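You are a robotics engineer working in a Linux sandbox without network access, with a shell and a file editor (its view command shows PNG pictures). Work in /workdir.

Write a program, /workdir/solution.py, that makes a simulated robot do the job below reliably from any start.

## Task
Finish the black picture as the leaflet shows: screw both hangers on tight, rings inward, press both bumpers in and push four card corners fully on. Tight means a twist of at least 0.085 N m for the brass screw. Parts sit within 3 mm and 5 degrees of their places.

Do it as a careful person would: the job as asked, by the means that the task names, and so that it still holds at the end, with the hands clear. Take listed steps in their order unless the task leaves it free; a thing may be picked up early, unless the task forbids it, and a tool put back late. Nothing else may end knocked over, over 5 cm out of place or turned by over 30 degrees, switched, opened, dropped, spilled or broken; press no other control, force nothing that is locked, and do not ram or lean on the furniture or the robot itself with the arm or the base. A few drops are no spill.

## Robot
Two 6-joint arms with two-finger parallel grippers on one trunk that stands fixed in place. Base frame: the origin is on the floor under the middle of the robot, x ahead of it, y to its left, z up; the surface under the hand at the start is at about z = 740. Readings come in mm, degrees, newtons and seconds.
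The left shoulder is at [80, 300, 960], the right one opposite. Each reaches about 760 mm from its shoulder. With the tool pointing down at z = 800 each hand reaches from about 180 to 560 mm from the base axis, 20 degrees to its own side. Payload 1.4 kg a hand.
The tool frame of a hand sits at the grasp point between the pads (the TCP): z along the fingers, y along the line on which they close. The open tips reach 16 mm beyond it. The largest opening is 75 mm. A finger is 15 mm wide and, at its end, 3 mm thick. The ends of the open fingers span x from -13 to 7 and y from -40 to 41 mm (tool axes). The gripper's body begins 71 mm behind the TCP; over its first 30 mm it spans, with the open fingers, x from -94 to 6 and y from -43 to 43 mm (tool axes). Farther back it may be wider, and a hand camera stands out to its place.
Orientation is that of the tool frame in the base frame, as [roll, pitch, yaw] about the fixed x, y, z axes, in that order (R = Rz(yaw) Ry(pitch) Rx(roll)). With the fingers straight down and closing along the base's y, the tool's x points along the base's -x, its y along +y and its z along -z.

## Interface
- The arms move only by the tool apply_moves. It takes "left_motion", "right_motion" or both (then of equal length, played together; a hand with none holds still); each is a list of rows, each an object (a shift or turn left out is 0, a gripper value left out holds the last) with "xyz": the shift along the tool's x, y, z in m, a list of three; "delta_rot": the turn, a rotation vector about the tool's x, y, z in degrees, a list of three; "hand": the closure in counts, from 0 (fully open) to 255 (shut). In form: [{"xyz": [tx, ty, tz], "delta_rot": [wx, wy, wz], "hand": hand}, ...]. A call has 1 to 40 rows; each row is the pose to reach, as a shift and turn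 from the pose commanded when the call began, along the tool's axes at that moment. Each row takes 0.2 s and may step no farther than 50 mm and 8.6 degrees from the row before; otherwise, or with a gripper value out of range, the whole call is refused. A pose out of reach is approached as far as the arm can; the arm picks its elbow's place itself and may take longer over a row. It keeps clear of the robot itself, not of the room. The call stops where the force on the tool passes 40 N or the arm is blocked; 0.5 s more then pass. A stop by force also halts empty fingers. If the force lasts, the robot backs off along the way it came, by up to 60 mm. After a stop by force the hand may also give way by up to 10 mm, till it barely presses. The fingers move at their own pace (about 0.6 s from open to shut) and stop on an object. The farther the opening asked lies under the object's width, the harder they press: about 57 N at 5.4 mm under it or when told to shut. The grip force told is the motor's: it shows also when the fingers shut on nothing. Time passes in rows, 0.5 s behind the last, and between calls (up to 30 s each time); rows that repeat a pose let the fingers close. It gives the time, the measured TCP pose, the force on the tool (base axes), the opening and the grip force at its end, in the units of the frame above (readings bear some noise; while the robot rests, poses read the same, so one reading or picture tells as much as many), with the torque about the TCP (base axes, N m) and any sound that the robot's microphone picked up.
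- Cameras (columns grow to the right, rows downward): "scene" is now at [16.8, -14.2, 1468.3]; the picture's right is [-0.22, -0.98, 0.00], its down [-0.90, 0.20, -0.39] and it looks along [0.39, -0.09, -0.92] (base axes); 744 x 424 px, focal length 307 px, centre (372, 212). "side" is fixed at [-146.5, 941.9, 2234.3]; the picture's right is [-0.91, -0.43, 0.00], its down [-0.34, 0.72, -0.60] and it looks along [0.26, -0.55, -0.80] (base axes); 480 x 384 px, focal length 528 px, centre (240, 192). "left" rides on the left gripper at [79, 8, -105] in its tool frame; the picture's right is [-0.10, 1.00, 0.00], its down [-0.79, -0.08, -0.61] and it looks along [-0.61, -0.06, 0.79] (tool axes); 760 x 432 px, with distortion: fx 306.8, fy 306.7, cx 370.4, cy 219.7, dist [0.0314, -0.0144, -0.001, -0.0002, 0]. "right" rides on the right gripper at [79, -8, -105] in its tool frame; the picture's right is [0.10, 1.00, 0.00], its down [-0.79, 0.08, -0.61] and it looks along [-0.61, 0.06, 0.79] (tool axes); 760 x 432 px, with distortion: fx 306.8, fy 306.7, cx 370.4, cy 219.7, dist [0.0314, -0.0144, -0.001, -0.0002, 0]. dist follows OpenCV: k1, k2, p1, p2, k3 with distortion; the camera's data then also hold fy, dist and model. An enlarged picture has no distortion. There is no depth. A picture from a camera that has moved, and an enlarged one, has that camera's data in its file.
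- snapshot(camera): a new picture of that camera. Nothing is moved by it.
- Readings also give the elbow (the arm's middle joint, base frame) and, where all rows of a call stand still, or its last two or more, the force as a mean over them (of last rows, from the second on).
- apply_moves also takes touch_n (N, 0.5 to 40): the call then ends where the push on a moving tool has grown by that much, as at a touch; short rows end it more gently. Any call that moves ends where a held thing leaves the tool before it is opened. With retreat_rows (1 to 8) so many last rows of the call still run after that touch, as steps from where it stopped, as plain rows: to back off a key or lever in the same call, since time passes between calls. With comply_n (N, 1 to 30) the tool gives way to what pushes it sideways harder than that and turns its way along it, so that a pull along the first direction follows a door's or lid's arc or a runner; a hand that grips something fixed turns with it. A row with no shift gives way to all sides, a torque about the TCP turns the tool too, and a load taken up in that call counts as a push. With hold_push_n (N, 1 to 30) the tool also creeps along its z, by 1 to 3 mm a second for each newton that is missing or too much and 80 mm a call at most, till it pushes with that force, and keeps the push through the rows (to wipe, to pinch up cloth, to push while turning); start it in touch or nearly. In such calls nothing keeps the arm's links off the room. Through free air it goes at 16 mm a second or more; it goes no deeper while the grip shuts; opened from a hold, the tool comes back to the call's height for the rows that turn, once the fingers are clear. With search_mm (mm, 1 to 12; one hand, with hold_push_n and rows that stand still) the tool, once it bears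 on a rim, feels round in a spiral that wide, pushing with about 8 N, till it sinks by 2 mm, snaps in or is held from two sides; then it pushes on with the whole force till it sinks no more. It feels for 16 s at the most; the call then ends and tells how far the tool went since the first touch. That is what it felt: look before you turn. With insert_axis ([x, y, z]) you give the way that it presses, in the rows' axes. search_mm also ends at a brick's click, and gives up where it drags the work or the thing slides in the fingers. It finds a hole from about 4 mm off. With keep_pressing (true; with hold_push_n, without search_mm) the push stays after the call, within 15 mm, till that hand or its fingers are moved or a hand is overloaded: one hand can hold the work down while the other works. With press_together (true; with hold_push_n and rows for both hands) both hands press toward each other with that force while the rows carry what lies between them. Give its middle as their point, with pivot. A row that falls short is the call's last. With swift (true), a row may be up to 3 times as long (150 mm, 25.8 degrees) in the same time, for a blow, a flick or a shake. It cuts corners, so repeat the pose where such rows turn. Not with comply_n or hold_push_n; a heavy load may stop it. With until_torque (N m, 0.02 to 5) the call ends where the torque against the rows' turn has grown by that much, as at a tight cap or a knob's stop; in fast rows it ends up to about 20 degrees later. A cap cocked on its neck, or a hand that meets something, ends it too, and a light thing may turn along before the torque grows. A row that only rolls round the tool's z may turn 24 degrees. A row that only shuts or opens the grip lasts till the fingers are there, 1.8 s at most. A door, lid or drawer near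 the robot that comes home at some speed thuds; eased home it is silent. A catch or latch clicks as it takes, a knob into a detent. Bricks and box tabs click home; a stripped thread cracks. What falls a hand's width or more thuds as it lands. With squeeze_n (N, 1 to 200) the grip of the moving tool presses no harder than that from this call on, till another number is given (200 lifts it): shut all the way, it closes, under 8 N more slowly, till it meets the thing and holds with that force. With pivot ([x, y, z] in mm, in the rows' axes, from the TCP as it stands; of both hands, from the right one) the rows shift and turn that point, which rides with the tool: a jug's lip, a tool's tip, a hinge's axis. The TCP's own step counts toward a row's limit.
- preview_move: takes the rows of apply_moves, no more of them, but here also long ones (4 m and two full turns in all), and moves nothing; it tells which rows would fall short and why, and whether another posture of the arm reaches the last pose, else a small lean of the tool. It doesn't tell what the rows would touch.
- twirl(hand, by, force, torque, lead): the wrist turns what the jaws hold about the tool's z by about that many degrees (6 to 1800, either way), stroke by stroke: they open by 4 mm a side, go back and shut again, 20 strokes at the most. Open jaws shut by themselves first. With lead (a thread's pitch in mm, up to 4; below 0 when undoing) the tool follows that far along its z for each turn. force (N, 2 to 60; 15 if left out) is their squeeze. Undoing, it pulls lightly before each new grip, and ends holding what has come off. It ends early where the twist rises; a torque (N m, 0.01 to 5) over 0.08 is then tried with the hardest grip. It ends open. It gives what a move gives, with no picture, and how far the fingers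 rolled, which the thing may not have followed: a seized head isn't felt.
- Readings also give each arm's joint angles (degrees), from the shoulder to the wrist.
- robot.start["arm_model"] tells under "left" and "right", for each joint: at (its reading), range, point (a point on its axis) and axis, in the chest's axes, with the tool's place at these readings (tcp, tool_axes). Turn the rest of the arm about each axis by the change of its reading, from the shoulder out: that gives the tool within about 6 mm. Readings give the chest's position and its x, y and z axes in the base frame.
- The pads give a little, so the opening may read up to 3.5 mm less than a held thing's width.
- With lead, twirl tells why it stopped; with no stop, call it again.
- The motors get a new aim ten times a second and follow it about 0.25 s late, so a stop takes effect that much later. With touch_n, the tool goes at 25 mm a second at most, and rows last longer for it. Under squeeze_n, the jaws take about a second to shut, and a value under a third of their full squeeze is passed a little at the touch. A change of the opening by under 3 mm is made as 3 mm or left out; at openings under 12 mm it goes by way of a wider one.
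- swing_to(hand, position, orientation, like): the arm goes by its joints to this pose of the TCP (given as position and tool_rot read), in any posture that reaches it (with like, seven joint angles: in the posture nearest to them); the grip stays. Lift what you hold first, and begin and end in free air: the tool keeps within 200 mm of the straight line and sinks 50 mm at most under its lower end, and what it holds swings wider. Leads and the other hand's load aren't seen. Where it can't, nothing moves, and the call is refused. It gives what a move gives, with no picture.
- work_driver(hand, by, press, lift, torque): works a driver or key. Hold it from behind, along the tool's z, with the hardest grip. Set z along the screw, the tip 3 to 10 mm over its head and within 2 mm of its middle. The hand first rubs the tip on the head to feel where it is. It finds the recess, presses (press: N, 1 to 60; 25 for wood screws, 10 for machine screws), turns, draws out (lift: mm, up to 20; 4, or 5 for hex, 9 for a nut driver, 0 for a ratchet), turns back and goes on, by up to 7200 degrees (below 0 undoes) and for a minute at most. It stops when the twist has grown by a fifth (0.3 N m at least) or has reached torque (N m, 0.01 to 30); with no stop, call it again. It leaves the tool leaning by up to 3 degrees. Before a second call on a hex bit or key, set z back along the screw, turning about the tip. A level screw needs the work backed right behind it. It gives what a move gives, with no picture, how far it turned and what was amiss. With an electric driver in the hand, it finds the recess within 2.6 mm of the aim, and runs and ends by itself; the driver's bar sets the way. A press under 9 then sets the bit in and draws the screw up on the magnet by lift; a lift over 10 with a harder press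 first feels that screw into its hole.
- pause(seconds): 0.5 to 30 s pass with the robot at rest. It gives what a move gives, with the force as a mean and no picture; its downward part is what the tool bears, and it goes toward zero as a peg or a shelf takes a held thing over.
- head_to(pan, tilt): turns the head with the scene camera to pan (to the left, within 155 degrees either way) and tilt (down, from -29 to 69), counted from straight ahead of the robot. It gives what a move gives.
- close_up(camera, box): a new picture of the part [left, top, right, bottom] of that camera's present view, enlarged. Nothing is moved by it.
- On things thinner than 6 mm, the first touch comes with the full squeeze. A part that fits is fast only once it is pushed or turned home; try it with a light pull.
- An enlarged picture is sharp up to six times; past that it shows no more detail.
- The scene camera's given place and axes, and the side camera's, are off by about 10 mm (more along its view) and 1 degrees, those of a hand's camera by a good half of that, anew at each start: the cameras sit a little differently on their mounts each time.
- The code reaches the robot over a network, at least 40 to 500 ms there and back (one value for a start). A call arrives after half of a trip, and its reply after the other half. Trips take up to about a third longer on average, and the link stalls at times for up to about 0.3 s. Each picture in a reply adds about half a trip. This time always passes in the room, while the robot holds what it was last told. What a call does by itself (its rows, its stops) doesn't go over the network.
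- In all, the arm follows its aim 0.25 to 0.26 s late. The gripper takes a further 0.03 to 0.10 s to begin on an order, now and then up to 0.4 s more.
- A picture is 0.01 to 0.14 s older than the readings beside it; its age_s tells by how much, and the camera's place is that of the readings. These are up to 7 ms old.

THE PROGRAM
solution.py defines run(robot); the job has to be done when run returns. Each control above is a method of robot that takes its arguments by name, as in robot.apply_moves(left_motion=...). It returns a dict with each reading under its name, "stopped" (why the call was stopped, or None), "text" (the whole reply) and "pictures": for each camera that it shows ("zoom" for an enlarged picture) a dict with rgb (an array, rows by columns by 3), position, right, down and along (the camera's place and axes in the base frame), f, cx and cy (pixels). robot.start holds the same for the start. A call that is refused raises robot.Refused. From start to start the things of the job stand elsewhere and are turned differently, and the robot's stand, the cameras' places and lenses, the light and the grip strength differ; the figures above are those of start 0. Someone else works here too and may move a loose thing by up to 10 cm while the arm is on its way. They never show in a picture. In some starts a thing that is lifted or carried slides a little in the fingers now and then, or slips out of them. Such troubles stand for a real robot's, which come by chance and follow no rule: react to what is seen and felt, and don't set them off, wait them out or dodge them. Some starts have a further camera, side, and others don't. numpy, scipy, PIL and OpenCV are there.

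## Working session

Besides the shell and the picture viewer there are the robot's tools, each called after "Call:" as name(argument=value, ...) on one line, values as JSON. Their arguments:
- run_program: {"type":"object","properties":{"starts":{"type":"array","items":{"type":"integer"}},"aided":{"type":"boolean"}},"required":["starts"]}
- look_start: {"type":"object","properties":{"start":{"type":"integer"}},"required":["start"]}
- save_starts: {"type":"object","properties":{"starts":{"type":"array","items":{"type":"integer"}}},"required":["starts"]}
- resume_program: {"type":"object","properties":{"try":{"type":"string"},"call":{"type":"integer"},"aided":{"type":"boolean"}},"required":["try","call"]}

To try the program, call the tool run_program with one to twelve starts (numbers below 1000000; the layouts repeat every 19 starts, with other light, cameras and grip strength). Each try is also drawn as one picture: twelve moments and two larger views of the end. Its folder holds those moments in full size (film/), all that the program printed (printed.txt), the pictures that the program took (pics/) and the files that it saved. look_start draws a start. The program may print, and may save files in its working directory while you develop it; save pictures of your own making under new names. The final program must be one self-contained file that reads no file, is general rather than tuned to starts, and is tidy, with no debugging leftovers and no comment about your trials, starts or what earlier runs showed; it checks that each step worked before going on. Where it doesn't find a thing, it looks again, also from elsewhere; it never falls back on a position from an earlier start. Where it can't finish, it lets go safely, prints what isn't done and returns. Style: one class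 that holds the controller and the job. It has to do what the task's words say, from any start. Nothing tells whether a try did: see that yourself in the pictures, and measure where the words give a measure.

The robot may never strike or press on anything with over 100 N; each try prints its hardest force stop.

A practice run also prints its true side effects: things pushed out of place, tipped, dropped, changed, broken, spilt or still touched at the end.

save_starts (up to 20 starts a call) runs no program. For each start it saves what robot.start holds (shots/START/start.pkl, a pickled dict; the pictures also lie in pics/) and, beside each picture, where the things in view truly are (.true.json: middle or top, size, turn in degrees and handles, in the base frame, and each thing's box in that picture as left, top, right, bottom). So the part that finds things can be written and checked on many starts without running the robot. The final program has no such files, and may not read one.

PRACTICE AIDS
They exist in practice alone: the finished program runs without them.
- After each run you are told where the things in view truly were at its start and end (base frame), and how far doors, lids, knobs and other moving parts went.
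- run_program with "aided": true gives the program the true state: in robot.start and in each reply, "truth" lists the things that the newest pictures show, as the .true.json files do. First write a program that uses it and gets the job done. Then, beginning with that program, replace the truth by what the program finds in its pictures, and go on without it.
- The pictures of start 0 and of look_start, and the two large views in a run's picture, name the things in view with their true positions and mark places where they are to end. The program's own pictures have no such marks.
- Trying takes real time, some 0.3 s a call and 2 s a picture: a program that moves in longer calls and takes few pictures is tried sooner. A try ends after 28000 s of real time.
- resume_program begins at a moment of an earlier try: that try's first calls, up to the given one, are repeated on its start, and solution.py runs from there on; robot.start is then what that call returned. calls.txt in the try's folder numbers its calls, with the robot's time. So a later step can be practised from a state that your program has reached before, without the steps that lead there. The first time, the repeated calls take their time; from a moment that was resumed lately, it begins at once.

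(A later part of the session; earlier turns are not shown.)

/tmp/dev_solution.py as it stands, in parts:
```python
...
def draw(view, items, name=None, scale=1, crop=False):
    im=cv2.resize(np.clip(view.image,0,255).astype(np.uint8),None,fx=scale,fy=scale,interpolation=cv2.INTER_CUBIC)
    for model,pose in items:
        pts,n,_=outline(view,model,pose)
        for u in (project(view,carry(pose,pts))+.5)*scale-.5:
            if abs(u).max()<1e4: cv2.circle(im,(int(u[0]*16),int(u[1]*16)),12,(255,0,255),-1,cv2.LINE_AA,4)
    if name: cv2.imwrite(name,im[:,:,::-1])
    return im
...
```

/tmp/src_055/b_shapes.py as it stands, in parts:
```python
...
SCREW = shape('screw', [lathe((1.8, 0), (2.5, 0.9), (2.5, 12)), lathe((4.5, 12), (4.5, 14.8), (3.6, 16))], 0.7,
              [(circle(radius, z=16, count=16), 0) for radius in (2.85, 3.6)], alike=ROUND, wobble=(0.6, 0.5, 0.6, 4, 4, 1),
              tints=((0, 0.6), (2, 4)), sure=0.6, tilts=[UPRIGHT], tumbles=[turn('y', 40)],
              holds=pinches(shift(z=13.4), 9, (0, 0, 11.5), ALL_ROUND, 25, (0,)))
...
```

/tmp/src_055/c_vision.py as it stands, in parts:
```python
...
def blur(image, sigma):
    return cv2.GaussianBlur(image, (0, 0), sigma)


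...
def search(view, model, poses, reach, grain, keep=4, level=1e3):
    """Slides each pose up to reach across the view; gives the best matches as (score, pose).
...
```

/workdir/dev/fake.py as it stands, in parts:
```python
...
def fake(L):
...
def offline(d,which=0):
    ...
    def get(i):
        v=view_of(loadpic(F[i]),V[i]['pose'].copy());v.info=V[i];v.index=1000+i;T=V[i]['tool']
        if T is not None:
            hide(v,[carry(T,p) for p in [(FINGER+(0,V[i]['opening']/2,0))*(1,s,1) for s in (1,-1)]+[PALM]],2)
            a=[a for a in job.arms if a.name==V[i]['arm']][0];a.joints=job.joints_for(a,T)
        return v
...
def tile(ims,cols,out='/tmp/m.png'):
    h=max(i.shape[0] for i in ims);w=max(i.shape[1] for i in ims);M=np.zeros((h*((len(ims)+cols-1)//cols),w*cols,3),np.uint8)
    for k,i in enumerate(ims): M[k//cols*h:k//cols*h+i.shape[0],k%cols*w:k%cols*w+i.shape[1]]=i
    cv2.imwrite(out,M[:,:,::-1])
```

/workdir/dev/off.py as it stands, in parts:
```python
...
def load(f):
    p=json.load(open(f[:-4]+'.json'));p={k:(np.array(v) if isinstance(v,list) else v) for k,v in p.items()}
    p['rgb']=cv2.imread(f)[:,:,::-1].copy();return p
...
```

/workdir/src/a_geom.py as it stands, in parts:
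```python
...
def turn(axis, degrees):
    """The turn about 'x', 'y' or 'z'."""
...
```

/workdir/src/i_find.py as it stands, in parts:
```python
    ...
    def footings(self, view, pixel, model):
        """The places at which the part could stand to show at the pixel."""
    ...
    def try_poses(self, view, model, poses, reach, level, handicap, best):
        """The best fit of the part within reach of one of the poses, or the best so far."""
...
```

```bash
cd /workdir && sed -i 's/^print(.longest.*$//' dev/names.py; grep -n "def likeness" -A32 src/c_vision.py; cat > /tmp/t.py <<'E'
exec(open('dev/fake.py').read())
d='055_start142';job,get=offline(d,165);V=pickle.load(open(f'runs/{d}/views.pkl','rb'));ims=[]
for i in (60,61,62,63,70,71,76,77):
    v=get(i);im=v.image.astype(float);sat=blur((im[...,0]-im[...,2])/(im[...,0]+im[...,2]+5),8);px=np.array(np.unravel_index(sat.argmax(),sat.shape))[::-1].astype(float)
    pl=job.footings(v,px,SCREW)[0];print(i,pl[:3,3],'f',v.focal)
    for k,r in enumerate(SCREW.rests):
        poses=pl@turn('z',np.arange(0,360,20.))@r
        S=search(v,SCREW,poses,8,SCREW.pitch/2,2,7)
        f=job.try_poses(v,SCREW,poses,8,7,0,Record(score=0.0))
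        print('   ',k,[round(float(s[0]),2) for s in S],round(f.score,2),f.score and f.tint)
        if k==1:
            I=draw(v,[(SCREW,f.pose if f.score else S[0][1])]);x,y=px.astype(int);I=np.pad(I,((200,200),(200,200),(0,0)))[y:y+400,x:x+400];ims.append(I)
tile(ims,4)
E
python3 /tmp/t.py
```

```text
180:def likeness(view, model, pose):
181-    """How well the model, so posed, accounts for the picture (0 to 1), and the colour inside it."""
182-    near = aimed_view(view, carry(pose, model.middle), 1.3 * model.radius + 3, model.pitch / 2)
183-    points, normals, _ = outline(near, model, pose)
184-    field = edge_field(near.image, 6.0) * ~near.hidden
185-    column, row = np.rint(project(near, carry(pose, points)) + normals * [[[-0.7]], [[0.7]]]).astype(int).T
186-    agreement = (field[row, column].T * (normals[:, 0] - 1j * normals[:, 1])**2).real.max(0).mean()
187-    inside = near.image[silhouette(near, [carry(pose, piece) for piece in model.pieces]) & ~near.hidden]
188-    return agreement, np.median(inside, axis=0) if len(inside) else np.zeros(3)
189-
190-
191-def nearest_edges(view, pixels, normals, shades, reach):
192-    """How far along each normal the likeliest edge lies, and how clear it is (0 to 1)."""
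193-    steps = np.arange(-np.ceil(reach) - 1.5, np.ceil(reach) + 1.6, 0.5)
194-    line = pixels[:, None] + normals[:, None] * steps[:, None]
195-    side = normals[:, None, ::-1] * (1, -1)
196-    strips = [sample(view.image, line + side * k) for k in (-1.2, 0, 1.2)]
197-    profile = sum(strips) / 3
198-    across = norm(profile[:, 4:] + profile[:, 3:-1] - profile[:, 1:-3] - profile[:, :-4]) / 3
199-    along = norm(strips[2] - strips[0])[:, 2:-2] / 2.4
200-    before, here, after = across[:, :-2], across[:, 1:-1], across[:, 2:]
201-    clear = np.clip((here**2 - along[:, 1:-1]**2) / (here**2 + along[:, 1:-1]**2 + 9), 0, 1)
202-    merit = clear * np.sqrt(here) * np.exp(-(steps[3:-3] / reach)**2) * ((here >= before) & (here > after))
203-    merit *= (profile[:, 5:-1] - profile[:, 1:-5]).sum(2) * shades[:, None] <= 0
204-    best = np.arange(len(pixels)), merit.argmax(1)
205-    curve = np.minimum(before[best] + after[best] - 2 * here[best], -1e-6)
206-    offsets = steps[3:-3][best[1]] + np.clip((before[best] - after[best]) / curve / 4, -0.3, 0.3)
207-    return offsets, clear[best] * (merit[best] > 0)
208-
209-
210-def align(view, model, pose, doubt, reaches):
211-    """Fits the model's outline to the edges in the view.
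212-
60 [ 539.85 -328.72  750.74] f [1838.8 1838.8]
    0 [0.3, 0.29] 0.35 ((np.float32(0.37706614), np.float32(1.0510402)), np.float64(0.376585085506265))
    1 [0.3, 0.29] 0.34 ((np.float32(0.48178577), np.float32(1.2608247)), np.float64(0.375997639701783))
    2 [0.39, 0.39] 0.43 ((np.float32(0.38949347), np.float32(1.1047344)), np.float64(0.42248237219458995))
    3 [0.29, 0.29] 0.35 ((np.float32(0.379951), np.float32(1.0441327)), np.float64(0.3915543432132227))
61 [ 546.57 -328.05  750.74] f [1838.8 1838.8]
    0 [0.25, 0.24] 0.0 0.0
    1 [0.38, 0.35] 0.48 ((np.float32(0.4557786), np.float32(1.3031466)), np.float64(0.5026998078973038))
    2 [0.39, 0.39] 0.36 ((np.float32(0.3709321), np.float32(0.9123981)), np.float64(0.39503429836033865))
    3 [0.26, 0.25] 0.32 ((np.float32(0.42723942), np.float32(1.0881402)), np.float64(0.30809486598233427))
62 [ 528.28 -330.89  750.74] f [1842.4 1842.4]
    0 [0.29, 0.28] 0.32 ((np.float32(0.39348745), np.float32(1.0149283)), np.float64(0.3324106013318885))
    1 [0.41, 0.36] 0.57 ((np.float32(0.42239332), np.float32(1.2921848)), np.float64(0.6348913973561202))
    2 [0.53, 0.53] 0.52 ((np.float32(0.44357157), np.float32(1.2469041)), np.float64(0.5546328939514882))
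    3 [0.28, 0.27] 0.36 ((np.float32(0.3702631), np.float32(1.0751901)), np.float64(0.37413974091376334))
63 [ 539.   -327.92  750.74] f [1843.6 1843.6]
    0 [0.4, 0.39] 0.44 ((np.float32(0.36731863), np.float32(1.0178175)), np.float64(0.47558267226184836))
    1 [0.44, 0.35] 0.44 ((np.float32(0.4514513), np.float32(1.1929617)), np.float64(0.5225854098597321))
    2 [0.54, 0.54] 0.56 ((np.float32(0.37599325), np.float32(1.0261991)), np.float64(0.6526382311429368))
    3 [0.4, 0.39] 0.42 ((np.float32(0.35509205), np.float32(1.0307968)), np.float64(0.4931547651487011))
70 [ 540.26 -330.24  750.74] f [1707.8 1707.8]
    0 [0.51, 0.5] 0.45 ((np.float32(0.37594557), np.float32(0.60551596)), np.float64(0.5167289239427073))
    1 [0.53, 0.39] 0.5 ((np.float32(0.43074036), np.float32(1.2457211)), np.float64(0.5527916577656451))
    2 [0.52, 0.52] 0.43 ((np.float32(0.37325668), np.float32(0.59447813)), np.float64(0.5227540827137546))
    3 [0.53, 0.51] 0.48 ((np.float32(0.37226248), np.float32(0.5992503)), np.float64(0.5565965801281364))
71 [ 561.42 -326.84  750.74] f [1846. 1846.]
    0 [0.31, 0.31] 0.35 ((np.float32(0.42938232), np.float32(1.2026224)), np.float64(0.3840306995785177))
    1 [0.52, 0.39] 0.56 ((np.float32(0.4447689), np.float32(1.3667748)), np.float64(0.6403840659586497))
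    2 [0.48, 0.48] 0.41 ((np.float32(0.44048262), np.float32(1.2960682)), np.float64(0.41361871524891597))
    3 [0.32, 0.3] 0.39 ((np.float32(0.4246025), np.float32(1.2140446)), np.float64(0.4388499207698032))
76 [ 539.35 -330.44  750.74] f [1719.3 1719.3]
    0 [0.42, 0.4] 0.42 ((np.float32(0.36530733), np.float32(0.90050244)), np.float64(0.47757503006834895))
    1 [0.51, 0.37] 0.56 ((np.float32(0.4378767), np.float32(1.2536619)), np.float64(0.6287774804773308))
    2 [0.51, 0.51] 0.48 ((np.float32(0.3892908), np.float32(0.8506279)), np.float64(0.5158512464476531))
    3 [0.45, 0.44] 0.45 ((np.float32(0.3682642), np.float32(0.95827365)), np.float64(0.5112288003886569))
77 [ 536.   -328.83  750.74] f [1665.7 1665.7]
    0 [0.26, 0.26] 0.05 ((np.float32(0.35077238), np.float32(0.46036673)), np.float64(0.30834342999610026))
    1 [0.58, 0.36] 0.62 ((np.float32(0.46494007), np.float32(1.1798415)), np.float64(0.5968134743051486))
    2 [0.27, 0.27] 0.23 ((np.float32(0.3312359), np.float32(0.54579234)), np.float64(0.3221253395015067))
    3 [0.29, 0.29] 0.4 ((np.float32(0.33938503), np.float32(0.6128845)), np.float64(0.3919688806331191))
```

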